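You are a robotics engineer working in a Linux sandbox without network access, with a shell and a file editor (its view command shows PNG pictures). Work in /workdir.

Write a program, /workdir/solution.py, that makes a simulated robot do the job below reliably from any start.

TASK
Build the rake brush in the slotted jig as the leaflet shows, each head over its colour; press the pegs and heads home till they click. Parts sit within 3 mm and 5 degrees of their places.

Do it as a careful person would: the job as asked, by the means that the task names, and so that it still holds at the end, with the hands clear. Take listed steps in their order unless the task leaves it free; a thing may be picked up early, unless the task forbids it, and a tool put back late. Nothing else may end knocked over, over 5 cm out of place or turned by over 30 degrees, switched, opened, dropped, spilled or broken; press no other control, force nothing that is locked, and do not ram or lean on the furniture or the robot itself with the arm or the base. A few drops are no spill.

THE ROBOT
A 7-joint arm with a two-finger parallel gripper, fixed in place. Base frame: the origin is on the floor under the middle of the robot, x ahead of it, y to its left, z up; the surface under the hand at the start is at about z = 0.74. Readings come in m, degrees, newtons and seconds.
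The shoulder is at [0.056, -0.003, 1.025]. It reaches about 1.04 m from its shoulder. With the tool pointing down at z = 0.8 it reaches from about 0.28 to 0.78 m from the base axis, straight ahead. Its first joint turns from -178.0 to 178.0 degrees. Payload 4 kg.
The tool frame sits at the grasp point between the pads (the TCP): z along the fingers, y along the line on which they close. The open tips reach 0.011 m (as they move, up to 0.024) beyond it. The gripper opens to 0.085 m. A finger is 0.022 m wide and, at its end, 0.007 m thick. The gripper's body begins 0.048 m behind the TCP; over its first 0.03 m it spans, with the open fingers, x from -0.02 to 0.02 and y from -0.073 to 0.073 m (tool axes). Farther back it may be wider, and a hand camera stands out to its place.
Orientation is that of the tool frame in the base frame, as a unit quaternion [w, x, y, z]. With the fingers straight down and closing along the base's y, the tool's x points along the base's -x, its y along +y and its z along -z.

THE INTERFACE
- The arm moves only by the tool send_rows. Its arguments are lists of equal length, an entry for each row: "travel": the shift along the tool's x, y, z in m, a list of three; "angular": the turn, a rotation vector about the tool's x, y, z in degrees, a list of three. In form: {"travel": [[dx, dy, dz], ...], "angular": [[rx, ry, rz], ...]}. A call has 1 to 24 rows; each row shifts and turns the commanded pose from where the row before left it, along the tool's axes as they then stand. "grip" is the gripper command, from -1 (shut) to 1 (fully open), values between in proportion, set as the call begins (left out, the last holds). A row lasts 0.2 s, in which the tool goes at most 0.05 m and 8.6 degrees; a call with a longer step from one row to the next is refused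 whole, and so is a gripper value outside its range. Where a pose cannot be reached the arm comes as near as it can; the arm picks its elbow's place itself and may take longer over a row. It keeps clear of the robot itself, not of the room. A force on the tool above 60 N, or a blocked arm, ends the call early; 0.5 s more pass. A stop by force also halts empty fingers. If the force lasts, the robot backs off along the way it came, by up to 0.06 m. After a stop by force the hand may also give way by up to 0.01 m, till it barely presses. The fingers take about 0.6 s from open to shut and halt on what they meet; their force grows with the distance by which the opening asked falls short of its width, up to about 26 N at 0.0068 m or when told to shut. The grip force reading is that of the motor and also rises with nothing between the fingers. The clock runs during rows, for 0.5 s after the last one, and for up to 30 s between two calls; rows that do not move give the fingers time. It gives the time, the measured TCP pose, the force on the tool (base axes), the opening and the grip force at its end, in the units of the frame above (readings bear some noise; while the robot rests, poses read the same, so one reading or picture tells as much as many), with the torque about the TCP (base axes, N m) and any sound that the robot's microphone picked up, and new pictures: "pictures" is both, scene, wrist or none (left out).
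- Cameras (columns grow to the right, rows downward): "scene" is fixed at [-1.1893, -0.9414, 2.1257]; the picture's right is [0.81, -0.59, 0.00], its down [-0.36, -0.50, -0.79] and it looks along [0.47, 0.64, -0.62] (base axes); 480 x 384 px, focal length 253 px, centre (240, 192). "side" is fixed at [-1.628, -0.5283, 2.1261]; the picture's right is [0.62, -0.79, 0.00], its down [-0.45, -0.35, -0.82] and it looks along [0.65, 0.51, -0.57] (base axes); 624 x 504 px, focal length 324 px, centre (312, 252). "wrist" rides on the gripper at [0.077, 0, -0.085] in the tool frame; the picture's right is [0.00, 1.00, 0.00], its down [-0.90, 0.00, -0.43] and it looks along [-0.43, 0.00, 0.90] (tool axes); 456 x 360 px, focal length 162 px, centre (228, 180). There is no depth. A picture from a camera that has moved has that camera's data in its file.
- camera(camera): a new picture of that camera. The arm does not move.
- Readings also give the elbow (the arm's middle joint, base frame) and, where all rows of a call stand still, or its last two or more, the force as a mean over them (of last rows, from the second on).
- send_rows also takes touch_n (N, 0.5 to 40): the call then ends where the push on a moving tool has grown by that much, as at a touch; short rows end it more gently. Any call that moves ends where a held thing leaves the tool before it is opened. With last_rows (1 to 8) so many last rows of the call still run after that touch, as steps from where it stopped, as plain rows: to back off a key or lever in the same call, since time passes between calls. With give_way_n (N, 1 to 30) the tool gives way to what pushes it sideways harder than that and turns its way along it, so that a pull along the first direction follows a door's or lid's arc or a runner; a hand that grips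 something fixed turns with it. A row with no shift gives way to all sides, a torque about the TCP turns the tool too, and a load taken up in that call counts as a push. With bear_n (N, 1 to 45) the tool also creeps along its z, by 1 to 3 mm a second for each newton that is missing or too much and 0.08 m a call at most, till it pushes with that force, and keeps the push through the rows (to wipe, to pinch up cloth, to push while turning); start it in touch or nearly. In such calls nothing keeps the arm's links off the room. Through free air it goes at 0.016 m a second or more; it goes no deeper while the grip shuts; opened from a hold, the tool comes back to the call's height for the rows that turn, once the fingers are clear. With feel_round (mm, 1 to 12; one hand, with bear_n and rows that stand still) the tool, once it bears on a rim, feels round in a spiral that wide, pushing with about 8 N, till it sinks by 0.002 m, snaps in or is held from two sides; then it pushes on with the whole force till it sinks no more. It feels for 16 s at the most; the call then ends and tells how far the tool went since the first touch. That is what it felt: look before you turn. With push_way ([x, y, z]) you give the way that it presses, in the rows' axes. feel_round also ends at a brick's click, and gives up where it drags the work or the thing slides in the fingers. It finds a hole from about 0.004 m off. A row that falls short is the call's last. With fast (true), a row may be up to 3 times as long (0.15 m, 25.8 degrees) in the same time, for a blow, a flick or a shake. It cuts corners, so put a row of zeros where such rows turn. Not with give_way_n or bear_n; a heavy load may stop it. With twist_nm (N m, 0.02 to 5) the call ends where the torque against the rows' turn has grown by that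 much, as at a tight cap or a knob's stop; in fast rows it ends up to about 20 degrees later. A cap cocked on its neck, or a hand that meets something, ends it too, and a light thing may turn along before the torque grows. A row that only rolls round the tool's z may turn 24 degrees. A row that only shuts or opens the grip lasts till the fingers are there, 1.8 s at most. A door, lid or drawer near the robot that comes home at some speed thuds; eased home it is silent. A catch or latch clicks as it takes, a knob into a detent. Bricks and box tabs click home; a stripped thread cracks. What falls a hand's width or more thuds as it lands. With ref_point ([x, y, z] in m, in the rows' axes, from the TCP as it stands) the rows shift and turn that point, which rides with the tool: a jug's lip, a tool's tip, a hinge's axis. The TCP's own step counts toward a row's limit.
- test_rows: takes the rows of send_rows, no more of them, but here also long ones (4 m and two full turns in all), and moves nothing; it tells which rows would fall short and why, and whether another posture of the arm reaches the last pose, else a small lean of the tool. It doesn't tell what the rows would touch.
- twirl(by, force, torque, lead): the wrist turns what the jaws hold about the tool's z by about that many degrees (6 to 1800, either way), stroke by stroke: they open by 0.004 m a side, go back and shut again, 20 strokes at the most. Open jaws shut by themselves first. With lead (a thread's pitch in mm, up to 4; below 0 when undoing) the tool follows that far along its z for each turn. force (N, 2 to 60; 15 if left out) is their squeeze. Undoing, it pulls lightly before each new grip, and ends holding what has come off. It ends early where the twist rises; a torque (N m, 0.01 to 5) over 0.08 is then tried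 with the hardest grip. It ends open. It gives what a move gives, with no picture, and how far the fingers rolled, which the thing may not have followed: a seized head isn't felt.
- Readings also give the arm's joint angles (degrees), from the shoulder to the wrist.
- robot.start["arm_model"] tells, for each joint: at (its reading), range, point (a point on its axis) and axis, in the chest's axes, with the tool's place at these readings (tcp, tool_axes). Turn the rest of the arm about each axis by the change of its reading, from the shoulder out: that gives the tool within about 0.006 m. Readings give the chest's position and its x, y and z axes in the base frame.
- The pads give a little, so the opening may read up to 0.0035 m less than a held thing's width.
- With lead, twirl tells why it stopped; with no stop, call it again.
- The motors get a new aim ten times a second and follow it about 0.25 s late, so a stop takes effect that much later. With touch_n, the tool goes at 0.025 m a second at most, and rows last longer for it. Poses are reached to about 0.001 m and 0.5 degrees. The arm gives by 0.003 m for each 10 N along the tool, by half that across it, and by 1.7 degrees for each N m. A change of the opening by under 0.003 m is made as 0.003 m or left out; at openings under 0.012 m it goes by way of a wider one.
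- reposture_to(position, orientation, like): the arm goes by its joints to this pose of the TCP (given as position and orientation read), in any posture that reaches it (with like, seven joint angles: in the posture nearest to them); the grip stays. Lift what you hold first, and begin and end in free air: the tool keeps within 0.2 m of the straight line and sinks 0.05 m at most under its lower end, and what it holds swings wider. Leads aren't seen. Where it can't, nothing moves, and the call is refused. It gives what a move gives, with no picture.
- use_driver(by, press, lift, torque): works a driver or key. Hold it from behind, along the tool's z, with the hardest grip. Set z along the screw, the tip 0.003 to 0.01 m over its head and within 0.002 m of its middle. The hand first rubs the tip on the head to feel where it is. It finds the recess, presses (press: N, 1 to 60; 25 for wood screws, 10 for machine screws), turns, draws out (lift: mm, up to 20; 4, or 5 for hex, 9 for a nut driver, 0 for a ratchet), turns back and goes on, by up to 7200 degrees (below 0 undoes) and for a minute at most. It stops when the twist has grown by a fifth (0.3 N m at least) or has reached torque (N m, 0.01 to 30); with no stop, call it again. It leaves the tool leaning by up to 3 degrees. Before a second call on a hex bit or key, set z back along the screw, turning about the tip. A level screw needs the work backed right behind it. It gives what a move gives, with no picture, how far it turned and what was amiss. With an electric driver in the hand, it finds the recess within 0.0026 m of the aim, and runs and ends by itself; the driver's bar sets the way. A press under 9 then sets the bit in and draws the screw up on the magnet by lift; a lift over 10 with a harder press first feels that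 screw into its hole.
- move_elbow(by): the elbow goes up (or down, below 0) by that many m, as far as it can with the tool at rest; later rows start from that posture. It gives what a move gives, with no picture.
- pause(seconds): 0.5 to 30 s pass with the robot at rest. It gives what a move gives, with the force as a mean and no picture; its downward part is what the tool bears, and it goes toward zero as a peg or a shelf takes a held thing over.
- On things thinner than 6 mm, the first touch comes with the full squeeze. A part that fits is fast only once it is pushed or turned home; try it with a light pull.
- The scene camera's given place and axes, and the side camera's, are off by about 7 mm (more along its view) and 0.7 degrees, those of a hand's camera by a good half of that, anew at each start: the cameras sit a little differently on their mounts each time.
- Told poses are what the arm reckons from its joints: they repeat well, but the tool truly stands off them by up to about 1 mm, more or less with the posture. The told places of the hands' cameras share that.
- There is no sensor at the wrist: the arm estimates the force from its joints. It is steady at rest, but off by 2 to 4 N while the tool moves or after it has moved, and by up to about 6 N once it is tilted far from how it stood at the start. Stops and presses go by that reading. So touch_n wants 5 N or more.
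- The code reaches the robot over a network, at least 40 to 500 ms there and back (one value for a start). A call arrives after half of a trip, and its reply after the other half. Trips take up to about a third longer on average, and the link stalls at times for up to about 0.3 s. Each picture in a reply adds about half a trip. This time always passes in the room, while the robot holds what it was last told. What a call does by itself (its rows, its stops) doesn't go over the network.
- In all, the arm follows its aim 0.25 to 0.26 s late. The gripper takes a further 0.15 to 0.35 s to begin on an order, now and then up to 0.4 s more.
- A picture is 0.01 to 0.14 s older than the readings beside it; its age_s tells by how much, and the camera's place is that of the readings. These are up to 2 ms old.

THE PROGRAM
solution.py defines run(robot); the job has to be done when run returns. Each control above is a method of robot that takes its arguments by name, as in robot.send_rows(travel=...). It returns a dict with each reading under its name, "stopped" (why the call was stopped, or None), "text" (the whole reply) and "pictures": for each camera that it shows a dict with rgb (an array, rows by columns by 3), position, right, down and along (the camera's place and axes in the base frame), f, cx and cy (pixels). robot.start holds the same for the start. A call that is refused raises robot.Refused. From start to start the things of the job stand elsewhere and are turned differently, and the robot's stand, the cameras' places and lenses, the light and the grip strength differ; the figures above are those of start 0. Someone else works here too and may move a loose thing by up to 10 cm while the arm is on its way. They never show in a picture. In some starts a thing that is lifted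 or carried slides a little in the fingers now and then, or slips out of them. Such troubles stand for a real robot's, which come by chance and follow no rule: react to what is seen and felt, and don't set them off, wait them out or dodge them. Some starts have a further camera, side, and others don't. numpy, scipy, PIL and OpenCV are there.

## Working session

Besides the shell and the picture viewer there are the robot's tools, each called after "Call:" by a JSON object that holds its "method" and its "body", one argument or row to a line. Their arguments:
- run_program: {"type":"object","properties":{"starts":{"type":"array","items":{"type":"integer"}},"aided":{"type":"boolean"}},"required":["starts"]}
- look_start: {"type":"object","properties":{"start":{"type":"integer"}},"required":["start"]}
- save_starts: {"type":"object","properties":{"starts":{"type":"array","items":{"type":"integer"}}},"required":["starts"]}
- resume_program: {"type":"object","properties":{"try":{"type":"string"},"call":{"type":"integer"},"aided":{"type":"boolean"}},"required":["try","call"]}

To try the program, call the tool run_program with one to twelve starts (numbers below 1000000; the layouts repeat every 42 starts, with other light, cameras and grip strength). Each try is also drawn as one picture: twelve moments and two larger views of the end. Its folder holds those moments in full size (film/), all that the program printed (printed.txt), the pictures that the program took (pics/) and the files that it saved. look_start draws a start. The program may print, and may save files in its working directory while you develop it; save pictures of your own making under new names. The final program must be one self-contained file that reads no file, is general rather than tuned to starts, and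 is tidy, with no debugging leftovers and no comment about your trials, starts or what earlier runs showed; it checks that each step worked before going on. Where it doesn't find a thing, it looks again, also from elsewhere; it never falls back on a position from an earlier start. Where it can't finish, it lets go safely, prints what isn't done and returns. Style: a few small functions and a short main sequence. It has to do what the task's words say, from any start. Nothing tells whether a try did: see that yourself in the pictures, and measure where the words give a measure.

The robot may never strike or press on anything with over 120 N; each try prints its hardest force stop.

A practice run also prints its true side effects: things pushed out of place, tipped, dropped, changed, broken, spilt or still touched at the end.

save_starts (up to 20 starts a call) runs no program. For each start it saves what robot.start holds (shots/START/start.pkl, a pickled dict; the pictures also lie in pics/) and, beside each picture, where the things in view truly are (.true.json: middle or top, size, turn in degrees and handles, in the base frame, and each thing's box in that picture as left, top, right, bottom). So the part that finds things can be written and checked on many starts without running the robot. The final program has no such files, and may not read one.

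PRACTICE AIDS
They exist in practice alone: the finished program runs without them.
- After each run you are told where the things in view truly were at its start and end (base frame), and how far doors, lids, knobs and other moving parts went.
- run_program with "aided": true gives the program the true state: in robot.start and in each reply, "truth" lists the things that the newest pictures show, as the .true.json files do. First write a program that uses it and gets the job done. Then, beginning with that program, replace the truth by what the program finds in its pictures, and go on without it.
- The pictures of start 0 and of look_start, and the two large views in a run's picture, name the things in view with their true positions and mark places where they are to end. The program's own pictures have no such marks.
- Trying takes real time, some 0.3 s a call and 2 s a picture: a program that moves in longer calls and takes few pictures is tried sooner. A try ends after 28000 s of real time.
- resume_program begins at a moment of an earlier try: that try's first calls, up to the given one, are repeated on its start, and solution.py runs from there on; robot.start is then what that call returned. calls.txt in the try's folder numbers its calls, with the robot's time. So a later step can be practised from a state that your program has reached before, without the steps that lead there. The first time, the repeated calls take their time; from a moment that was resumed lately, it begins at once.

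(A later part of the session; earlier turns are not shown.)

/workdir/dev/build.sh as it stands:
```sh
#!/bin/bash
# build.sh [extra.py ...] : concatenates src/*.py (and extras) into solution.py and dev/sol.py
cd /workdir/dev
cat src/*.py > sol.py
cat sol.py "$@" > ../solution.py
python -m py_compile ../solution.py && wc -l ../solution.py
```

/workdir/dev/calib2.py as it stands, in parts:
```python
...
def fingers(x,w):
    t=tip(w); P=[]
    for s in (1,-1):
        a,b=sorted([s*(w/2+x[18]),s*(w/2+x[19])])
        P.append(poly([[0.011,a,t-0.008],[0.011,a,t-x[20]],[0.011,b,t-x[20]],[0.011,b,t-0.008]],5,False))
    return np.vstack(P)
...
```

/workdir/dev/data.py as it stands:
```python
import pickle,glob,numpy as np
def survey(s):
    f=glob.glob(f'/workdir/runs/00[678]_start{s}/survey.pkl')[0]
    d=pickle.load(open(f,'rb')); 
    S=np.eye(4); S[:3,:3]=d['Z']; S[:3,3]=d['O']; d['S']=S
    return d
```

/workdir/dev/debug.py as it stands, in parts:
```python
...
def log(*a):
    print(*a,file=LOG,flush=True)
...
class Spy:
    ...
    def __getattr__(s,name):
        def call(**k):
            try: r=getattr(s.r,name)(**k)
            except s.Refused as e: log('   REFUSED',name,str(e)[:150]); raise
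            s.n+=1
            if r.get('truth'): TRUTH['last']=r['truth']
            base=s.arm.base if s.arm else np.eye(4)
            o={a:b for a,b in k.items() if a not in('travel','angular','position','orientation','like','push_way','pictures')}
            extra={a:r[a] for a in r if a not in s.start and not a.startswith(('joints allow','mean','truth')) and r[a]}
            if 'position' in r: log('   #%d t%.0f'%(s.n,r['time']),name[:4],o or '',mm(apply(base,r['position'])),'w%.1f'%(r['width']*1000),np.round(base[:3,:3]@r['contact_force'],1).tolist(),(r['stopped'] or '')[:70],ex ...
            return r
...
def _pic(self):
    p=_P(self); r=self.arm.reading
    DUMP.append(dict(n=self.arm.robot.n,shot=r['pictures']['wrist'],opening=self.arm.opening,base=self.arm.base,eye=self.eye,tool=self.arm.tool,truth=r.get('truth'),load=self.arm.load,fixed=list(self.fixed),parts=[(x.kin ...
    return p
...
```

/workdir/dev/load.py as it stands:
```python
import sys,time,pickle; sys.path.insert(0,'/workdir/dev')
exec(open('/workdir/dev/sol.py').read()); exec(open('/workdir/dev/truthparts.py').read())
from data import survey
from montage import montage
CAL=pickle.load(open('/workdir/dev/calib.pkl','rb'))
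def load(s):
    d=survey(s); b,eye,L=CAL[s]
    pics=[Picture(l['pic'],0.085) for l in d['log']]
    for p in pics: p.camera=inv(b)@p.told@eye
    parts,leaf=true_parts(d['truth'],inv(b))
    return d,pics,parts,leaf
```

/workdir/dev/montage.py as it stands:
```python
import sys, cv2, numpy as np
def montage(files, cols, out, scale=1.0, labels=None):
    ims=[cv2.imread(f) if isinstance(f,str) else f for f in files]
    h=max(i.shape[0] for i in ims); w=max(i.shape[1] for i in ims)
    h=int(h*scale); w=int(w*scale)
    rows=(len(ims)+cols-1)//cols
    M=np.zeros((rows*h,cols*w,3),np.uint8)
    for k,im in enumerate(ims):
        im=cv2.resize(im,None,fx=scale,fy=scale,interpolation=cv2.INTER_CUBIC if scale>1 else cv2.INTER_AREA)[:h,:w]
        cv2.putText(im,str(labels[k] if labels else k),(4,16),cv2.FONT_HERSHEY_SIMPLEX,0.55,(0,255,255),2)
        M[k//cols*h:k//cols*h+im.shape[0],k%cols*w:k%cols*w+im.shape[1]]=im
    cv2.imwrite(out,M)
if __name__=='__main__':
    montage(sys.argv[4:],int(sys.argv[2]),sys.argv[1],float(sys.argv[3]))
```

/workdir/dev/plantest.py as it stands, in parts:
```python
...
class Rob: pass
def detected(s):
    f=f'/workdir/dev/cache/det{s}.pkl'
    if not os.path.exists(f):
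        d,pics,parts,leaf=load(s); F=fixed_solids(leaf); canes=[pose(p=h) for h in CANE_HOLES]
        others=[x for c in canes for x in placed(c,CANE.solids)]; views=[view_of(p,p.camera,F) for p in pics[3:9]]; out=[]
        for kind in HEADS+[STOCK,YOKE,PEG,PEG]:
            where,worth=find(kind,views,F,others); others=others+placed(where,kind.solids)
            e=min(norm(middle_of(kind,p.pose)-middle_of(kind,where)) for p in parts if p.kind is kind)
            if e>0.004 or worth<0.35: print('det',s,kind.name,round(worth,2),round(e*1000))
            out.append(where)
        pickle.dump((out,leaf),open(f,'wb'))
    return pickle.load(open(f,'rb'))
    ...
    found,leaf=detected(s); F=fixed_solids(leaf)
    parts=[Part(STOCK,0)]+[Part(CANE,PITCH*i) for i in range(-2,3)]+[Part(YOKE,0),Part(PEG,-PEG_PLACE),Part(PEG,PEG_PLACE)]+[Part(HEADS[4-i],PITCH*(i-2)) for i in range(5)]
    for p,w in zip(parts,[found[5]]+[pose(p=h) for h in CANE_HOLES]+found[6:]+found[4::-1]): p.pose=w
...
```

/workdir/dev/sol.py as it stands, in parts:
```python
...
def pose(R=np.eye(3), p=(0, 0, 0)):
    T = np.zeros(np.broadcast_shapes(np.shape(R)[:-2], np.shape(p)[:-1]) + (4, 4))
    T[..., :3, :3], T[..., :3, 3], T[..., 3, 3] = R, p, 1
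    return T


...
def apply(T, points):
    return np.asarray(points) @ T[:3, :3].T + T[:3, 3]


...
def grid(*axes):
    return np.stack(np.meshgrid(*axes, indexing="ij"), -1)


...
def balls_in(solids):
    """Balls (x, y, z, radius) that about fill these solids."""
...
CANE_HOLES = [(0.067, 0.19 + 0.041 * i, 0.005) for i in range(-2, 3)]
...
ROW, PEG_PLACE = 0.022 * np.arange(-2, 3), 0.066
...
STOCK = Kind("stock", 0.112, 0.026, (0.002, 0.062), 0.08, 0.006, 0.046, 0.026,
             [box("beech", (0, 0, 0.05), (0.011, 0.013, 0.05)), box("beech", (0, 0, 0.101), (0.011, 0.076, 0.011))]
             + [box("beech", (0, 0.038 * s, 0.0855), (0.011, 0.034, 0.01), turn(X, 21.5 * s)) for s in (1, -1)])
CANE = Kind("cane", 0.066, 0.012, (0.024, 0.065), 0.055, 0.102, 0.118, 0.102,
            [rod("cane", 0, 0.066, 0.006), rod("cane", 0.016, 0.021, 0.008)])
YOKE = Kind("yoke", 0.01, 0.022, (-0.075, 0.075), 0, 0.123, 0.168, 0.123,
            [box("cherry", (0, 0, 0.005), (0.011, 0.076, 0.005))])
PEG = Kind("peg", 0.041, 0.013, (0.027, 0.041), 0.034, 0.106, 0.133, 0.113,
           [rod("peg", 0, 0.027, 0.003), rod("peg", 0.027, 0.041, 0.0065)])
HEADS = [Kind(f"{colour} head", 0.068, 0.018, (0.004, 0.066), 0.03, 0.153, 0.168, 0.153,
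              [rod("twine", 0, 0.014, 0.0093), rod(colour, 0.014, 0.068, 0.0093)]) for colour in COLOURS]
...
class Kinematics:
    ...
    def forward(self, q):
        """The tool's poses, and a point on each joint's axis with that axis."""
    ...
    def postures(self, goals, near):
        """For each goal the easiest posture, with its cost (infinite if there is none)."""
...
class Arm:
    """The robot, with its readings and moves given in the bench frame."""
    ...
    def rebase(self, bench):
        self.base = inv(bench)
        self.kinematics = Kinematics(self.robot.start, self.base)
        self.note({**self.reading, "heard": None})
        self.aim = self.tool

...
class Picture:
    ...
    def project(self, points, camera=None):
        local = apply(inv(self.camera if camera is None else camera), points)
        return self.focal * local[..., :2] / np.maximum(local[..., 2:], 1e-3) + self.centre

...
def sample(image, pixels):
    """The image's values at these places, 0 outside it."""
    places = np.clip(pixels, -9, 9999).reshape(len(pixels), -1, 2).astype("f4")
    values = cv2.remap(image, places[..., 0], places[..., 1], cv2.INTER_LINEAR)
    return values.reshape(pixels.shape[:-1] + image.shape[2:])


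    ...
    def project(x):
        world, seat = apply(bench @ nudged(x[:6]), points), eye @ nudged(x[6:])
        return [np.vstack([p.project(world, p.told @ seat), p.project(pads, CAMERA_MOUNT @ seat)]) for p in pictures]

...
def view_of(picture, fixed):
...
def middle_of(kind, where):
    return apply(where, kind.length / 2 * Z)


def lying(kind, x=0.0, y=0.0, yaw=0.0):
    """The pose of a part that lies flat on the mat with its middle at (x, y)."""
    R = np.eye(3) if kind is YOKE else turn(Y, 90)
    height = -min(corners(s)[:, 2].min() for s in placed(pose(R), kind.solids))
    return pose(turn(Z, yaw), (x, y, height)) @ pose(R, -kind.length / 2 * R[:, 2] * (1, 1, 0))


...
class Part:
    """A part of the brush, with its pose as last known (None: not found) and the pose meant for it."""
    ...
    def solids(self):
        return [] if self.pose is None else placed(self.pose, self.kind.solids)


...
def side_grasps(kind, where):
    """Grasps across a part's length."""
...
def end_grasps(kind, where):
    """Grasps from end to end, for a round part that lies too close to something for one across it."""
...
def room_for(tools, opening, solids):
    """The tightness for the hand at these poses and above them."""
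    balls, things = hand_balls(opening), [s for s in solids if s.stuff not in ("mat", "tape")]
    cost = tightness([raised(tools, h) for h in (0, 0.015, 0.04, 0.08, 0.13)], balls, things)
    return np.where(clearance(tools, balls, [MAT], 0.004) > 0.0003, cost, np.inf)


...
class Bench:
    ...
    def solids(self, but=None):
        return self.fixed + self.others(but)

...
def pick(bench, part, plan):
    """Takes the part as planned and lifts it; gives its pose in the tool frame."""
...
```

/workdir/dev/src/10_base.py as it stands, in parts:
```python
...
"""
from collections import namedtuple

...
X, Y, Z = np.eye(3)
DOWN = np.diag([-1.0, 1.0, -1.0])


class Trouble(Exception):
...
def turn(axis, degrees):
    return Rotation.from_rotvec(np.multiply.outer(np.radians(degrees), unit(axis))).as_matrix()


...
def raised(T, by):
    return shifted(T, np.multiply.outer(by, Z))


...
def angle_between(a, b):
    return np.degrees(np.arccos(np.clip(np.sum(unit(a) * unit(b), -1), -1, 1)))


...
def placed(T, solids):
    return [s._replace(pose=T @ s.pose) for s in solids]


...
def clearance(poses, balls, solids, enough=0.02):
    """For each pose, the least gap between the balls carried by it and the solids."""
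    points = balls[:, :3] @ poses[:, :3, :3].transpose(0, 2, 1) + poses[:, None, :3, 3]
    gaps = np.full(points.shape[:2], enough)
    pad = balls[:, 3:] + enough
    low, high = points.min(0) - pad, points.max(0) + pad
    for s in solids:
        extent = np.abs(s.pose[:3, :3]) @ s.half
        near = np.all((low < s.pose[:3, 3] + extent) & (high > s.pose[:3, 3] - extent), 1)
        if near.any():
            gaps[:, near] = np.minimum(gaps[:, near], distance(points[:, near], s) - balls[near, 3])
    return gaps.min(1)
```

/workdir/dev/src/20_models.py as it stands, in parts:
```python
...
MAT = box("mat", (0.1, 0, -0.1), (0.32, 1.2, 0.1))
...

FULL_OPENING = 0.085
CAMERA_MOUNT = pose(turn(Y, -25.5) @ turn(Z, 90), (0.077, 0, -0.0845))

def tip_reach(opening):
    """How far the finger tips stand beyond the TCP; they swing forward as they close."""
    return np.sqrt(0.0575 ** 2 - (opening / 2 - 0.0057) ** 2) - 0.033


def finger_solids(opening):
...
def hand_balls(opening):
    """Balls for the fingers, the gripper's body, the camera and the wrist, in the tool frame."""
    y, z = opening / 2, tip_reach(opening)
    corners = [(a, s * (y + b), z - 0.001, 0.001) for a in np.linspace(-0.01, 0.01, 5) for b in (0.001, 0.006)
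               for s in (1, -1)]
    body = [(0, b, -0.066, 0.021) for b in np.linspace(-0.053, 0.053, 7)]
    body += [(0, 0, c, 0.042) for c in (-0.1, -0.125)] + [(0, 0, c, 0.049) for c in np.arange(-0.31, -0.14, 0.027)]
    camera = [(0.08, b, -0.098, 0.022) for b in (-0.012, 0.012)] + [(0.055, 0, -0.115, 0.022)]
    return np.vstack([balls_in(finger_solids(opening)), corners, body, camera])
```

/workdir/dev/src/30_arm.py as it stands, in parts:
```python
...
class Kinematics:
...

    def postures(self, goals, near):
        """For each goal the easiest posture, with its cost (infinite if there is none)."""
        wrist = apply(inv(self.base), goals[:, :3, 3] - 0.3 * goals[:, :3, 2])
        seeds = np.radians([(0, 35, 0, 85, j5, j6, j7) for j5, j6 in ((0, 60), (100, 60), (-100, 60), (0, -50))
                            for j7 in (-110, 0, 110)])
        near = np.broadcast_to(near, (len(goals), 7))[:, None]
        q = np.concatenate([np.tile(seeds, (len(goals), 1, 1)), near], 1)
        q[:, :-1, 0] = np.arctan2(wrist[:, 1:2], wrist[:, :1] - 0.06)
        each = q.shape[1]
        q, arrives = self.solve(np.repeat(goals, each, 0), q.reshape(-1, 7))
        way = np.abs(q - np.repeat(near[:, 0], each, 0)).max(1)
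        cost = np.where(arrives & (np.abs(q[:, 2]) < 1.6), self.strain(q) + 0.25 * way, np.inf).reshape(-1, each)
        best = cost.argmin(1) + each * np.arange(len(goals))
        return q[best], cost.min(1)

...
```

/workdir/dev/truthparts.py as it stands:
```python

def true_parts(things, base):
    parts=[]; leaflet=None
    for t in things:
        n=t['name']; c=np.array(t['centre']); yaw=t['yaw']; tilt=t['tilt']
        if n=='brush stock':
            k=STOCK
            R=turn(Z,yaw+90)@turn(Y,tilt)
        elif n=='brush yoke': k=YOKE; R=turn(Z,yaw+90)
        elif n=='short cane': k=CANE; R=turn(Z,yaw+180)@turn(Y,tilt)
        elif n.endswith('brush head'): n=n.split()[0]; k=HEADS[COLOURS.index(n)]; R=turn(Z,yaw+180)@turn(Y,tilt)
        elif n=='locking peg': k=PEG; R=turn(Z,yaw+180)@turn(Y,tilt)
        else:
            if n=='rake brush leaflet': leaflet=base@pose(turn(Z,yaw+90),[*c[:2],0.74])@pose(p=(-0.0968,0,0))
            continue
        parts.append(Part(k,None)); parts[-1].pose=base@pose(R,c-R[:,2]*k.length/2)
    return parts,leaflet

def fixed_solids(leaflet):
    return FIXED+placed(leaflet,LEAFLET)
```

View /workdir/view/m.png

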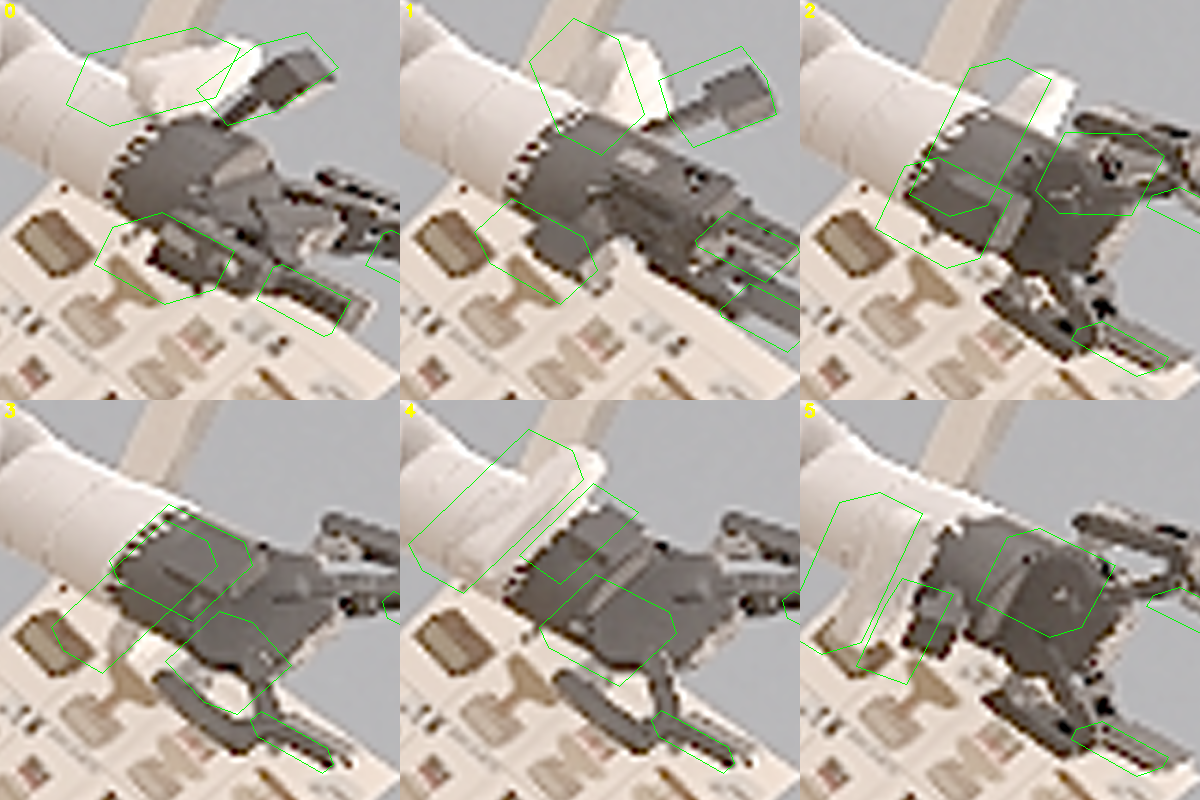

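```bash
cd /workdir/dev
python - <<'E'
s=open('/workdir/dev/src/20_models.py').read()
old=s[s.index("    corners = [(a, s * (y + b)"):]
new='''    tips = [(a, s * (y + b), z - 0.001, 0.001) for a in np.linspace(-0.01, 0.01, 5) for b in (0.001, 0.006)
            for s in (1, -1)]
    body = [(0, b, -0.066, 0.021) for b in np.linspace(-0.053, 0.053, 7)]
    body += [(0, 0, c, 0.042) for c in (-0.1, -0.125)] + [(0, 0, c, 0.049) for c in np.arange(-0.31, -0.14, 0.027)]
    block = [(a, b, c, 0.011) for a in (-0.038, -0.052) for b in (-0.014, 0, 0.014) for c in (-0.089, -0.105, -0.121)]
    cameras = [(0.083, 0, -0.098, 0.024), (0.055, 0, -0.112, 0.016)]
    cameras += [(0.058, b, -0.155, 0.022) for b in np.linspace(-0.032, 0.032, 5)]
    return np.vstack([balls_in(finger_solids(opening)), tips, body, block, cameras])
'''
open('/workdir/dev/src/20_models.py','w').write(s.replace(old,new))
s=open('/workdir/dev/debug.py').read()
s=s.replace("load=self.arm.load,fixed=list(self.fixed)","load=[tuple(x) for x in self.arm.load],fixed=[tuple(x) for x in self.fixed]")
s=s.replace("not a.startswith(('joints allow','mean','truth'))","not a.startswith(('joints allow','mean','truth','stopped'))").replace("(r['stopped'] or '')[:70]","(r['stopped'] or '').replace('the force on the tool changed by as much as was asked','TOUCH')[:90]").replace("o={a:b for","o={a:round(b,2) if isinstance(b,float) else b for")
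open('/workdir/dev/debug.py','w').write(s)
s=open('/workdir/dev/plantest.py').read()
s=s.replace("view_of(p,p.camera,F)","view_of(p,F)").replace("PITCH*i)","0.022*i)").replace("PITCH*(i-2)","0.022*(i-2)")
open('/workdir/dev/plantest.py','w').write(s)
E
./build.sh; cat > t7.py <<'E'
exec(open('/workdir/dev/load.py').read())
ims=[]
for s in map(int,sys.argv[1:]):
    d,pics,parts,leaf=load(s)
    g=grid(np.arange(0.28,-0.24,-0.002),np.arange(0.42,-0.42,-0.002),[0.008])[:,:,0]
    tot=0;W=1e-9
    for p in pics[3:9]:
        px=p.project(g); w=sample(p.open_view,px)/norm(g-p.camera[:3,3],axis=-1)**30; tot=tot+w[...,None]*sample(p.rgb,px); W=W+w
    ims.append((tot/W[...,None])[...,::-1].astype('u1').copy())
montage(ims,3,'/workdir/view/m.png',1,sys.argv[1:])
E
python t7.py 1 2 4 7 9 10 11 13 15 16 18 19; (OMP_NUM_THREADS=1 python plantest.py 0 1 2 3 4 5 6 7 8 9 > /tmp/a.txt &  OMP_NUM_THREADS=1 python plantest.py 10 11 12 13 14 15 16 17 18 19 > /tmp/b.txt; wait); cat /tmp/a.txt /tmp/b.txt
```

```text
1119 ../solution.py
0 24s stoc 3.4 | yoke 0.9 | peg NONE[64, -23, 6] | peg Pe5.1 | hemp P0.6 | heat P2.2 | rush 2.5 | pine P3.0 | flax 4.2
1 13s stoc 3.3 | yoke 1.1 | peg 2.7 | peg NONE[1, -74, 6] | hemp 2.9 | heat P1.5 | rush P2.1 | pine 2.2 | flax 2.4
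2 8s stoc 5.3 | yoke 0.8 | peg NONE[97, 141, 6] | peg P1.8 | hemp P3.2 | heat 1.9 | rush 2.5 | pine 1.9 | flax 2.7
3 10s stoc 3.7 | yoke 1.2 | peg 4.2 | peg P2.8 | hemp P2.5 | heat 2.7 | rush 2.3 | pine 3.0 | flax 2.6
4 15s stoc 3.6 | yoke 0.9 | peg 3.4 | peg NONE[200, 246, 6] | hemp 2.4 | heat 2.4 | rush 2.0 | pine P1.8 | flax 2.3
5 11s stoc 3.9 | yoke 0.9 | peg P1.9 | peg 2.8 | hemp 2.7 | heat 1.8 | rush 3.0 | pine P2.1 | flax 2.5
6 14s stoc 5.9 | yoke 3.0 | peg 4.3 | peg P1.3 | hemp 2.3 | heat P2.9 | rush 1.9 | pine 5.8 | flax 2.3
7 10s stoc 5.1 | yoke 0.8 | peg P1.7 | peg NONE[93, 273, 7] | hemp 2.3 | heat 1.9 | rush P1.6 | pine 2.3 | flax 2.6
8 4s stoc 3.3 | yoke 0.9 | peg 2.6 | peg 3.0 | hemp 2.0 | heat 3.1 | rush 2.5 | pine 2.0 | flax 1.9
9 14s stoc 3.3 | yoke NONE[133, -310, 5] | peg P1.1 | peg P1.7 | hemp 3.1 | heat 2.7 | rush 3.3 | pine 2.5 | flax 1.8
10 8s stoc 5.1 | yoke 2.6 | peg NONE[-6, -107, 6] | peg P1.7 | hemp 2.3 | heat 2.0 | rush 1.9 | pine 5.1 | flax 2.4
11 14s stoc 3.3 | yoke NONE[142, -352, 5] | peg P1.5 | peg P2.6 | hemp P1.2 | heat 3.3 | rush 4.0 | pine 5.3 | flax 2.3
12 8s stoc 3.4 | yoke 0.9 | peg 2.4 | peg 2.9 | hemp 1.9 | heat P1.0 | rush 1.9 | pine 1.6 | flax P1.4
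13 24s stoc 3.4 | yoke NONE[63, 0, 5] | peg 3.0 | peg Pe4.0 | hemp P1.1 | heat P2.0 | rush 2.0 | pine 2.4 | flax P3.3
14 18s stoc 3.7 | yoke 1.2 | peg P1.6 | peg 2.2 | hemp 1.4 | heat 2.4 | rush Pe4.3 | pine P1.4 | flax 3.6
15 8s stoc 3.5 | yoke 1.3 | peg NONE[94, -18, 7] | peg NONE[-3, 85, 6] | hemp 2.3 | heat 2.5 | rush 3.1 | pine 2.1 | flax P1.5
16 14s stoc 3.7 | yoke 1.4 | peg 2.4 | peg NONE[103, 175, 6] | hemp 2.8 | heat 3.7 | rush 2.8 | pine 3.3 | flax P1.6
17 9s stoc 5.7 | yoke 2.1 | peg 4.1 | peg P1.9 | hemp 2.4 | heat 5.5 | rush 5.8 | pine 2.0 | flax 3.6
18 12s stoc 3.5 | yoke 2.2 | peg NONE[182, 278, 6] | peg P4.6 | hemp 3.8 | heat 2.3 | rush 2.3 | pine 2.9 | flax NONE[62, 0, 9]
19 15s stoc 3.0 | yoke 1.1 | peg 3.7 | peg 3.4 | hemp 2.9 | heat 3.0 | rush P1.8 | pine NONE[-19, -346, 9] | flax 2.4
```

View /workdir/view/m.png

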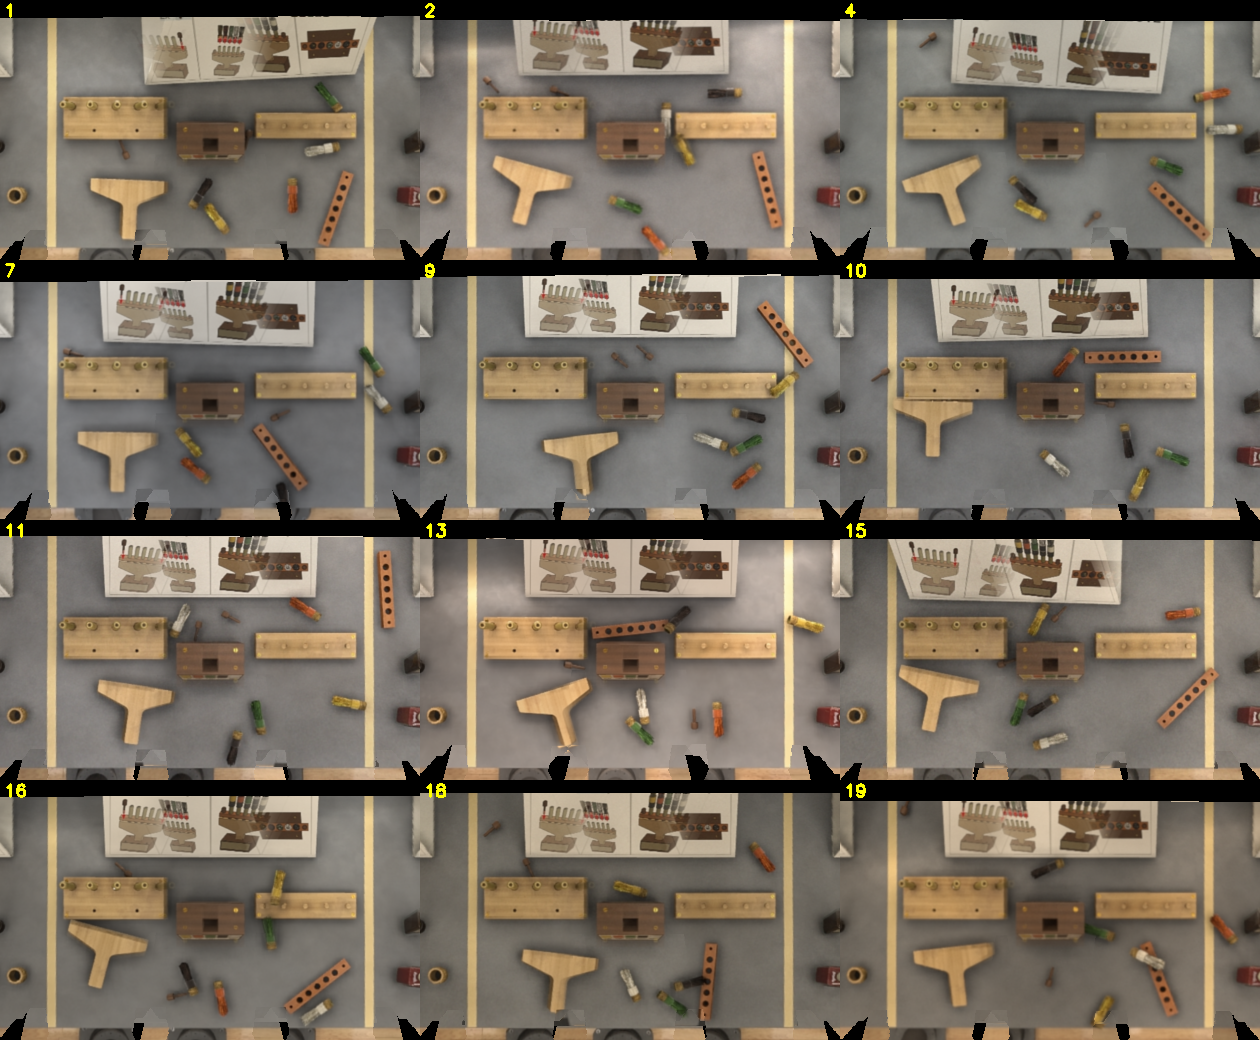

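```bash
cd /workdir/dev; cat > t8.py <<'E'
import sys; ARGS=sys.argv[1:]; __name__='x'
exec(open('/workdir/dev/plantest.py').read())
def setup(s):
    d=survey(s); r=Rob(); r.start=d['start']; arm=Arm(r); arm.rebase(CAL[s][0])
    found,leaf=detected(s); F=fixed_solids(leaf)
    parts=[Part(STOCK,0)]+[Part(CANE,y) for y in ROW]+[Part(YOKE,0),Part(PEG,-PEG_PLACE),Part(PEG,PEG_PLACE)]+[Part(HEADS[4-i],ROW[i]) for i in range(5)]
    for p,w in zip(parts,[found[5]]+[pose(p=h) for h in CANE_HOLES]+found[6:]+found[4::-1]): p.pose=w
    return arm,F,parts
for s,k in [(0,7),(1,8),(2,7),(4,8),(7,8),(9,6),(10,7),(11,6),(13,6),(15,7),(15,8),(16,8),(18,7),(18,13),(19,12)]:
    arm,F,parts=setup(s); p=parts[k]; out=[]
    for stage in ('now','fixed only'):
        others=F+([x for o in parts if o is not p for x in o.solids()] if stage=='now' else [])
        for name,g in (('side',side_grasps(p.kind,p.pose)),('end',end_grasps(p.kind,p.pose))):
            if not len(g.tools): continue
            c=np.minimum(room_for(g.tools,g.width+0.016,others),room_for(g.tools,g.width+0.007,others)+0.4)+g.costs
            ok=np.argsort(c)[:min(60,np.isfinite(c).sum())]
            st=arm.kinematics.postures(g.tools[ok],arm.q)[1] if len(ok) else np.array([np.inf])
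            out.append('%s %s n%d c%.1f ik%d s%.1f'%(stage[:3],name,np.isfinite(c).sum(),c.min(),np.isfinite(st).sum(),st.min()))
    ax=p.pose[:3,1 if p.kind is YOKE else 2]
    print(s,p.kind.name,(middle_of(p.kind,p.pose)*1000).round().astype(int),round(np.degrees(np.arctan2(ax[1],ax[0]))),'r%.2f'%norm(apply(CAL[s][0],middle_of(p.kind,p.pose))[:2]),' | '.join(out))
E
python t8.py
```

```text
0 peg [ 64 -23   6] -67 r0.74 now side n78 c0.7 ik10 s0.8 | now end n36 c2.3 ik20 s0.3 | fix side n78 c0.7 ik10 s0.8 | fix end n36 c2.3 ik20 s0.3
1 peg [  1 -74   6] -16 r0.69 now side n0 cinf ik0 sinf | now end n0 cinf ik0 sinf | fix side n0 cinf ik0 sinf | fix end n0 cinf ik0 sinf
2 peg [ 97 141   6] 68 r0.68 now side n0 cinf ik0 sinf | now end n0 cinf ik0 sinf | fix side n0 cinf ik0 sinf | fix end n0 cinf ik0 sinf
4 peg [200 246   6] -51 r0.89 now side n24 c0.7 ik0 sinf | now end n21 c2.5 ik0 sinf | fix side n24 c0.7 ik0 sinf | fix end n21 c2.5 ik0 sinf
7 peg [ 93 273   7] 75 r0.63 now side n0 cinf ik0 sinf | now end n0 cinf ik0 sinf | fix side n0 cinf ik0 sinf | fix end n0 cinf ik0 sinf
9 yoke [ 133 -310    5] -142 r0.90 now side n364 c0.4 ik0 sinf | fix side n364 c0.4 ik0 sinf
10 peg [  -6 -107    6] -95 r0.70 now side n0 cinf ik0 sinf | now end n48 c2.7 ik46 s0.4 | fix side n0 cinf ik0 sinf | fix end n48 c2.7 ik46 s0.4
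11 yoke [ 142 -352    5] -176 r0.94 now side n184 c0.8 ik0 sinf | fix side n184 c0.8 ik0 sinf
13 yoke [63  0  5] 97 r0.74 now side n30 c3.0 ik16 s0.3 | fix side n54 c2.7 ik28 s0.3
15 peg [ 94 -18   7] 136 r0.73 now side n0 cinf ik0 sinf | now end n0 cinf ik0 sinf | fix side n95 c0.4 ik55 s0.4 | fix end n0 cinf ik0 sinf
15 peg [-3 85  6] 107 r0.62 now side n0 cinf ik0 sinf | now end n0 cinf ik0 sinf | fix side n0 cinf ik0 sinf | fix end n0 cinf ik0 sinf
16 peg [103 175   6] -130 r0.78 now side n0 cinf ik0 sinf | now end n0 cinf ik0 sinf | fix side n0 cinf ik0 sinf | fix end n0 cinf ik0 sinf
18 peg [182 278   6] -49 r0.88 now side n45 c0.5 ik0 sinf | now end n55 c2.3 ik0 sinf | fix side n45 c0.5 ik0 sinf | fix end n55 c2.3 ik0 sinf
18 flax head [62  0  9] 74 r0.73 now side n276 c1.5 ik30 s0.7 | now end n46 c2.4 ik35 s0.6 | fix side n286 c1.5 ik30 s0.7 | fix end n46 c2.4 ik35 s0.6
19 pine head [ -19 -346    9] 43 r0.89 now side n944 c0.1 ik0 sinf | now end n32 c2.5 ik0 sinf | fix side n944 c0.1 ik0 sinf | fix end n32 c2.5 ik0 sinf
```

```bash
cd /workdir/dev; python - <<'E'
exec(open('load.py').read())
class R: pass
r=R(); r.start=survey(6)['start']; a=Arm(r); k=a.kinematics
q=np.radians([[0,40,0,e,j5,50,0] for e in (0,15,20,25,30,40,90) for j5 in (0,90)]); T,P,A=k.forward(q)
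print(apply(inv(T[0]),P[0]).round(3)); print(P[0].round(3))
w=T[:,:3,3]-0.305*T[:,:3,2]
print(norm(w-P[:,1],axis=1).round(3), norm(P[:,5]-P[:,1],axis=1).round(3), np.degrees([k.low,k.high]))
E
```

```text
[[-0.692  0.001 -0.782]
 [-0.563  0.007 -0.782]
 [-0.402  0.013 -0.647]
 [-0.241  0.007 -0.512]
 [-0.081  0.    -0.378]
 [ 0.     0.    -0.31 ]
 [ 0.     0.    -0.142]]
[[ 6.000e-02 -0.000e+00  8.960e-01]
 [ 6.000e-02 -5.000e-03  1.025e+00]
 [ 1.950e-01 -1.200e-02  1.186e+00]
 [ 3.310e-01 -5.000e-03  1.347e+00]
 [ 4.650e-01  1.000e-03  1.507e+00]
 [ 5.330e-01  1.000e-03  1.588e+00]
 [ 7.000e-01  1.000e-03  1.588e+00]]
[0.738 0.738 0.731 0.732 0.726 0.727 0.72  0.721 0.712 0.713 0.693 0.694
 0.524 0.527] [0.735 0.735 0.729 0.729 0.724 0.724 0.718 0.718 0.711 0.711 0.692 0.692
 0.525 0.525] [[-175. -126. -175.    2. -175. -117. -175.]
 [ 175.  126.  175.  145.  175.  117.  175.]]
```

```bash
cd /workdir/dev; python - <<'E'
s=open('src/30_arm.py').read()
s=s.replace('''    def postures(self, goals, near):''','''    def stretch(self, goals):
        """A quick guess at the strain of reaching far out; infinite for goals out of reach."""
        spare = ARM_LENGTH - norm(goals[:, :3, 3] - HAND_LENGTH * goals[:, :3, 2] - self.points[1], axis=1)
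        return np.where(spare > 0.01, 3 * np.exp(-np.abs(spare) / 0.015), np.inf)

    def postures(self, goals, near):''')
s=s.replace("goals[:, :3, 3] - 0.3 * goals[:, :3, 2]","goals[:, :3, 3] - HAND_LENGTH * goals[:, :3, 2]")
open('src/30_arm.py','w').write(s)
s=open('src/20_models.py').read()
s=s.replace("FULL_OPENING = 0.085\n","ARM_LENGTH, HAND_LENGTH, FULL_OPENING = 0.735, 0.31, 0.085\n")
open('src/20_models.py','w').write(s)
s=open('src/10_base.py').read()
s=s.replace("DOWN = np.diag([-1.0, 1.0, -1.0])\n","DOWN = np.diag([-1.0, 1.0, -1.0])\nRANDOM = np.random.default_rng(1)\n")
open('src/10_base.py','w').write(s)
E
cat > src/50_plan.py <<'E'


# ---------------------------------------------------------------- choosing grasps

class Part:
    """A part of the brush, with its pose as last known (None: not found) and the pose meant for it."""

    def __init__(self, kind, place):
        self.kind, self.pose, self.mounted = kind, None, False
        self.home = pose(p=(0, place or 0, kind.home))

    def solids(self):
        return [] if self.pose is None else placed(self.pose, self.kind.solids)


# A hold is the part's pose in the tool frame once the fingers have shut; a gape is their opening before that.
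Grasps = namedtuple("Grasps", "tools holds costs width")
Plan = namedtuple("Plan", "cost width gape hold pick pick_posture goal put_posture")
HOVER = 0.035


def spins(kind, step):
    """The turns about its own axis after which a part looks the same."""
    return pose(turn(Z, np.arange(0, 360, 180 if kind in (STOCK, YOKE) else step)))


def tools_at(R, middle, bite, width):
    """Tool poses whose tips reach by "bite" beyond a middle, as far as the mat lets them; and that bite."""
    overhang = 0.011 * np.abs(R[:, 2, 0]) + (width / 2 + 0.011) * np.abs(R[:, 2, 1]) + 0.0018
    deepest = (middle[:, 2] - overhang) / np.maximum(-R[:, 2, 2], 0.1)
    bite = np.minimum(bite, deepest - 0.3 * (0.012 - bite))
    return pose(R, middle + (bite - tip_reach(width))[:, None] * R[:, :, 2]), bite


def side_grasps(kind, where):
    """Grasps across a part's length."""
    low, high = kind.grippable
    frames = where @ spins(kind, 15) @ (pose(np.array([Z, X, Y]).T, 0.005 * Z) if kind is YOKE else np.eye(4))
    places = np.linspace(low, high, 1 + int((high - low) / (0.0149 if kind is YOKE else 0.0029)))
    frame, place, lean, bite, side = grid(range(len(frames)), places, np.arange(0, 151, 7.5), (0.012, 0.007, 0.002),
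                                          (0, 180)).reshape(-1, 5).T
    frames = frames[frame.astype(int)]
    R = frames[:, :3, :3] @ turn(Y, lean) @ DOWN @ turn(Z, side)
    tools, bite = tools_at(R, frames[:, :3, 3] + place[:, None] * frames[:, :3, 2], bite, kind.width)
    along, lean = np.arange(low, high, 0.001), np.radians(lean)[:, None]
    across, behind = (along - place[:, None]) * np.sin(lean), (along - place[:, None]) * np.cos(lean) + bite[:, None]
    on_pad = (np.abs(across) < 0.0105) & (behind > 0.0005) & (behind < 0.035)
    contact = on_pad.sum(1)
    lever = np.abs((on_pad * along).sum(1) / np.maximum(contact, 1) - kind.balance)
    shallow = np.maximum(0.006 - (behind * on_pad).max(1), 0)
    costs = 0.06 * np.maximum(20 - contact, 0) + 25 * lever + 200 * shallow + 2 * np.abs(R[:, 2, 1]) + 0.8 * (1 + R[:, 2, 2])
    usable = (R[:, 2, 2] < -0.4) & (contact > 6)
    return Grasps(tools[usable], inv(tools[usable]) @ where, costs[usable], kind.width)


def end_grasps(kind, where):
    """Grasps from end to end, for a round part that lies too close to something for one across it."""
    spin, aside, bite, side = grid(np.arange(0, 360, 7.5), np.arange(-3, 4) * 0.003, (0.012, 0.005), (0, 180)).reshape(-1, 4).T
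    R = where[:3, :3] @ turn(Z, spin) @ turn(X, 90) @ turn(Z, side)
    tools, bite = tools_at(R, middle_of(kind, where) + aside[:, None] * R[:, :, 0], bite, kind.length)
    costs = 2.5 + 80 * np.abs(aside) - 60 * bite + 1 + R[:, 2, 2]
    usable = (R[:, 2, 2] < -0.6) & (bite > 0.001) & (kind not in (STOCK, YOKE))
    return Grasps(tools[usable], inv(tools[usable]) @ where, costs[usable], kind.length)


def askew(grasps, count=8000):
    """Some of these grasps made askew and off centre, leaving it to the fingers to draw the part straight."""
    chosen = RANDOM.permutation(np.resize(np.arange(len(grasps.costs)), count * bool(len(grasps.costs))))
    skew, roll, off = RANDOM.uniform(-1, 1, (3, len(chosen)))
    tips = pose(p=tip_reach(grasps.width) * Z)
    tools = grasps.tools[chosen] @ tips @ pose(turn(Z, 25 * skew) @ turn(X, 15 * roll), np.outer(0.006 * off, Y)) @ inv(tips)
    return Grasps(tools, grasps.holds[chosen], grasps.costs[chosen] + 0.5 + skew ** 2 + roll ** 2 + 0.5 * off ** 2, grasps.width)


def rough_grasps(kind, where):
    """All the grasps that will do for moving a part to a better spot."""
    grasps = [side_grasps(kind, where), end_grasps(kind, where)]
    if kind is PEG:
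        grasps.append(side_grasps(kind._replace(width=0.0055, grippable=(0.001, 0.024), balance=0.04), where))
    return grasps + [askew(g) for g in grasps]


def tightness(sweep, balls, solids):
    """A cost for passing close to things at any of these stacks of poses; infinite for no room."""
    gaps = np.full(len(sweep[0]), 0.005)
    for poses in sweep:
        free = gaps > 0.0006
        if free.any():
            gaps[free] = np.minimum(gaps[free], clearance(poses[free], balls, solids, 0.005))
    return np.where(gaps > 0.0006, 4 * np.exp(-np.abs(gaps) / 0.001), np.inf)


def room_for(tools, opening, solids, own=()):
    """The tightness for the hand at these poses and above them; "own" are the solids between the fingers."""
    balls, things = hand_balls(opening), [s for s in solids if s.stuff not in ("mat", "tape")]
    cost = np.where(clearance(tools, balls, [MAT], 0.004) > 0.0006, 0, np.inf)
    for heights, obstacles in (((0, 0.015, 0.04, 0.08, 0.13), things), ((0, 0.006, 0.015), own)):
        free = np.isfinite(cost)
        cost[free] += tightness([raised(tools[free], h) for h in heights], balls, obstacles)
    return cost


def plan_move(arm, own, grasps, goals, solids, limit):
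    """The best way, under that limit of cost, to take a part with the solids "own" to one of the goals; or None."""
    steep = -grasps.holds[:, 2, :3] @ goals[:, 2, :3].T
    stretch = arm.kinematics.stretch(raised(grasps.tools, HOVER / 2))
    costs = np.where(steep > 0.35, (grasps.costs + stretch)[:, None] + 1.5 * (1 - steep), np.inf)
    gapes = np.clip(grasps.width + np.array([0.017, 0.011, 0.006]), 0.0125, FULL_OPENING)
    order = np.argsort(costs.min(1))
    best = None
    for batch in np.array_split(order, 1 + len(order) // 200):
        if not len(batch) or costs[batch[0]].min() + 0.8 > limit:
            break
        tight = np.array([room_for(grasps.tools[batch], gape, solids, own) for gape in gapes])
        cost = costs[batch] + tight.min(0)[:, None]
        i, j = np.nonzero(cost < limit)
        puts = goals[j] @ inv(grasps.holds[batch[i]])
        cost = cost[i, j] + room_for(puts, grasps.width + 0.008, solids) + arm.kinematics.stretch(puts)
        chosen = [k for k in np.argsort(cost)[:30] if cost[k] < limit]
        if not chosen:
            continue
        gape, i, j = gapes[tight.argmin(0)[i[chosen]]], batch[i[chosen]], j[chosen]
        q_pick, pick_strain = arm.kinematics.postures(raised(grasps.tools[i], HOVER / 2), arm.q)
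        q_put, put_strain = arm.kinematics.postures(raised(puts[chosen], HOVER / 2), q_pick)
        cost = cost[chosen] + pick_strain + put_strain
        k = cost.argmin()
        if cost[k] < limit:
            limit = cost[k]
            best = Plan(limit, grasps.width, gape[k], grasps.holds[i[k]], grasps.tools[i[k]], q_pick[k], goals[j[k]], q_put[k])
    return best


def plan_mounting(arm, part, where, solids, limit):
    kind = part.kind
    goals = raised(part.home, kind.release - kind.home) @ spins(kind, 30 if kind is PEG else 90)
    return plan_move(arm, placed(where, kind.solids), side_grasps(kind, where), goals, solids, limit)


def free_spots(arm, part, solids):
    """Free spots on the mat from which the part can well be mounted, the best first."""
    kind = part.kind
    spots = np.array([lying(kind, *spot) for spot in
                      grid((-0.15, -0.12, -0.09), np.arange(-0.27, 0.28, 0.03), (0, 90, 270)).reshape(-1, 3)])
    gaps = clearance(spots, balls_in(kind.solids), [s for s in solids if s.stuff not in ("mat", "tape")], 0.04)
    middles = np.array([middle_of(kind, spot) for spot in spots])
    appeal = (100 * gaps - 2 * norm(middles - middle_of(kind, part.pose), axis=1) - 2 * np.abs(middles[:, 1])
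              - 10 * np.abs(middles[:, 0] + 0.12))
    for limit in (4.5, 7):
        for i in np.argsort(-appeal)[:12]:
            if gaps[i] > 0.01 and plan_mounting(arm, part, spots[i], solids, limit):
                yield spots[i]


def plan_parking(arm, part, solids, later=()):
    """A move to a free spot from which the part can well be mounted, also once the "later" solids stand."""
    best = None
    for spot in islice(free_spots(arm, part, [*solids, *later]), 1):
        for grasps in rough_grasps(part.kind, part.pose):
            goals = raised(spot, 0.0005) @ spins(part.kind, 15)
            best = plan_move(arm, part.solids(), grasps, goals, solids, best.cost if best else 14) or best
    return best
E
sed -i 's/^from collections import namedtuple/from collections import namedtuple\nfrom itertools import islice/' src/10_base.py
python - <<'E'
s=open('/workdir/dev/src/10_base.py').read()
s=s.replace("low, high = points.min(0) - pad, points.max(0) + pad","low, high = points.min(0, initial=9) - pad, points.max(0, initial=-9) + pad")
open('/workdir/dev/src/10_base.py','w').write(s)
s=open('/workdir/dev/t8.py').read()
s=s[:s.index("    for stage in")]+'''    others=F+[x for o in parts if o is not p for x in o.solids()]; t0=time.time()
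    pl=plan_parking(arm,p,others)
    if pl:
        things=[x for x in others if x.stuff not in ('mat','tape')]; dev=pl.hold@inv(p.pose)@pl.pick
        out='cost %.1f w%.1f gape %.1f gap %.1f own %.1f z%s skew %.0f'%(pl.cost,pl.width*1000,pl.gape*1000,1000*clearance(pl.pick[None],hand_balls(pl.gape),things)[0],1000*clearance(pl.pick[None],hand_balls(pl.gape),p.solids())[0],pl.pick[:3,2].round(2),angle_between(dev[:3,1],Y))
    print(s,p.kind.name,(middle_of(p.kind,p.pose)*1000).round().astype(int),out,'%.1fs'%(time.time()-t0))
'''
open('/workdir/dev/t8.py','w').write(s)
E
./build.sh; python t8.py
```

```text
1149 ../solution.py
0 peg [ 64 -23   6] cost 3.1 w13.0 gape 19.0 gap 2.5 own 3.0 z[ 0.05 -0.12 -0.99] skew 0 1.4s
1 peg [  1 -74   6] cost 4.1 w41.0 gape 58.0 gap 2.9 own 6.3 z[-0.08  0.   -1.  ] skew 14 2.4s
2 peg [ 97 141   6] cost 5.6 w41.0 gape 58.0 gap 2.6 own 5.9 z[ 0.13  0.05 -0.99] skew 18 9.5s
4 peg [200 246   6] cost 4.4 w13.0 gape 30.0 gap 5.8 own 6.4 z[ 0.61 -0.35 -0.71] skew 17 1.0s
7 peg [ 93 273   7] cost 3.2 w13.0 gape 30.0 gap 2.5 own 4.1 z[-0.07  0.05 -1.  ] skew 20 2.3s
9 yoke [ 133 -310    5] [] 0.4s
10 peg [  -6 -107    6] cost 3.5 w41.0 gape 52.0 gap 2.7 own 5.5 z[ 0.13 -0.01 -0.99] skew 0 1.6s
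11 yoke [ 142 -352    5] cost 9.9 w22.0 gape 39.0 gap 3.3 own 4.1 z[ 0.35 -0.17 -0.92] skew 17 0.4s
13 yoke [63  0  5] cost 4.7 w22.0 gape 39.0 gap 3.1 own 4.1 z[-0.06  0.   -1.  ] skew 9 1.7s
15 peg [ 94 -18   7] cost 4.2 w13.0 gape 24.0 gap 1.3 own 2.9 z[ 0.04  0.03 -1.  ] skew 9 3.6s
15 peg [-3 85  6] cost 3.5 w5.5 gape 22.5 gap 2.9 own 4.0 z[ 0.01 -0.13 -0.99] skew 14 2.3s
16 peg [103 175   6] cost 7.0 w41.0 gape 52.0 gap 1.0 own 3.7 z[ 0.13  0.01 -0.99] skew 23 3.4s
18 peg [182 278   6] cost 4.0 w13.0 gape 30.0 gap 19.1 own 4.8 z[ 0.54 -0.28 -0.8 ] skew 17 0.9s
18 flax head [62  0  9] cost 2.6 w18.0 gape 24.0 gap 2.9 own 2.7 z[-0.04 -0.13 -0.99] skew 0 2.8s
19 pine head [ -19 -346    9] cost 4.3 w18.0 gape 35.0 gap 6.7 own 6.7 z[ 0.24 -0.28 -0.93] skew 10 0.9s
```

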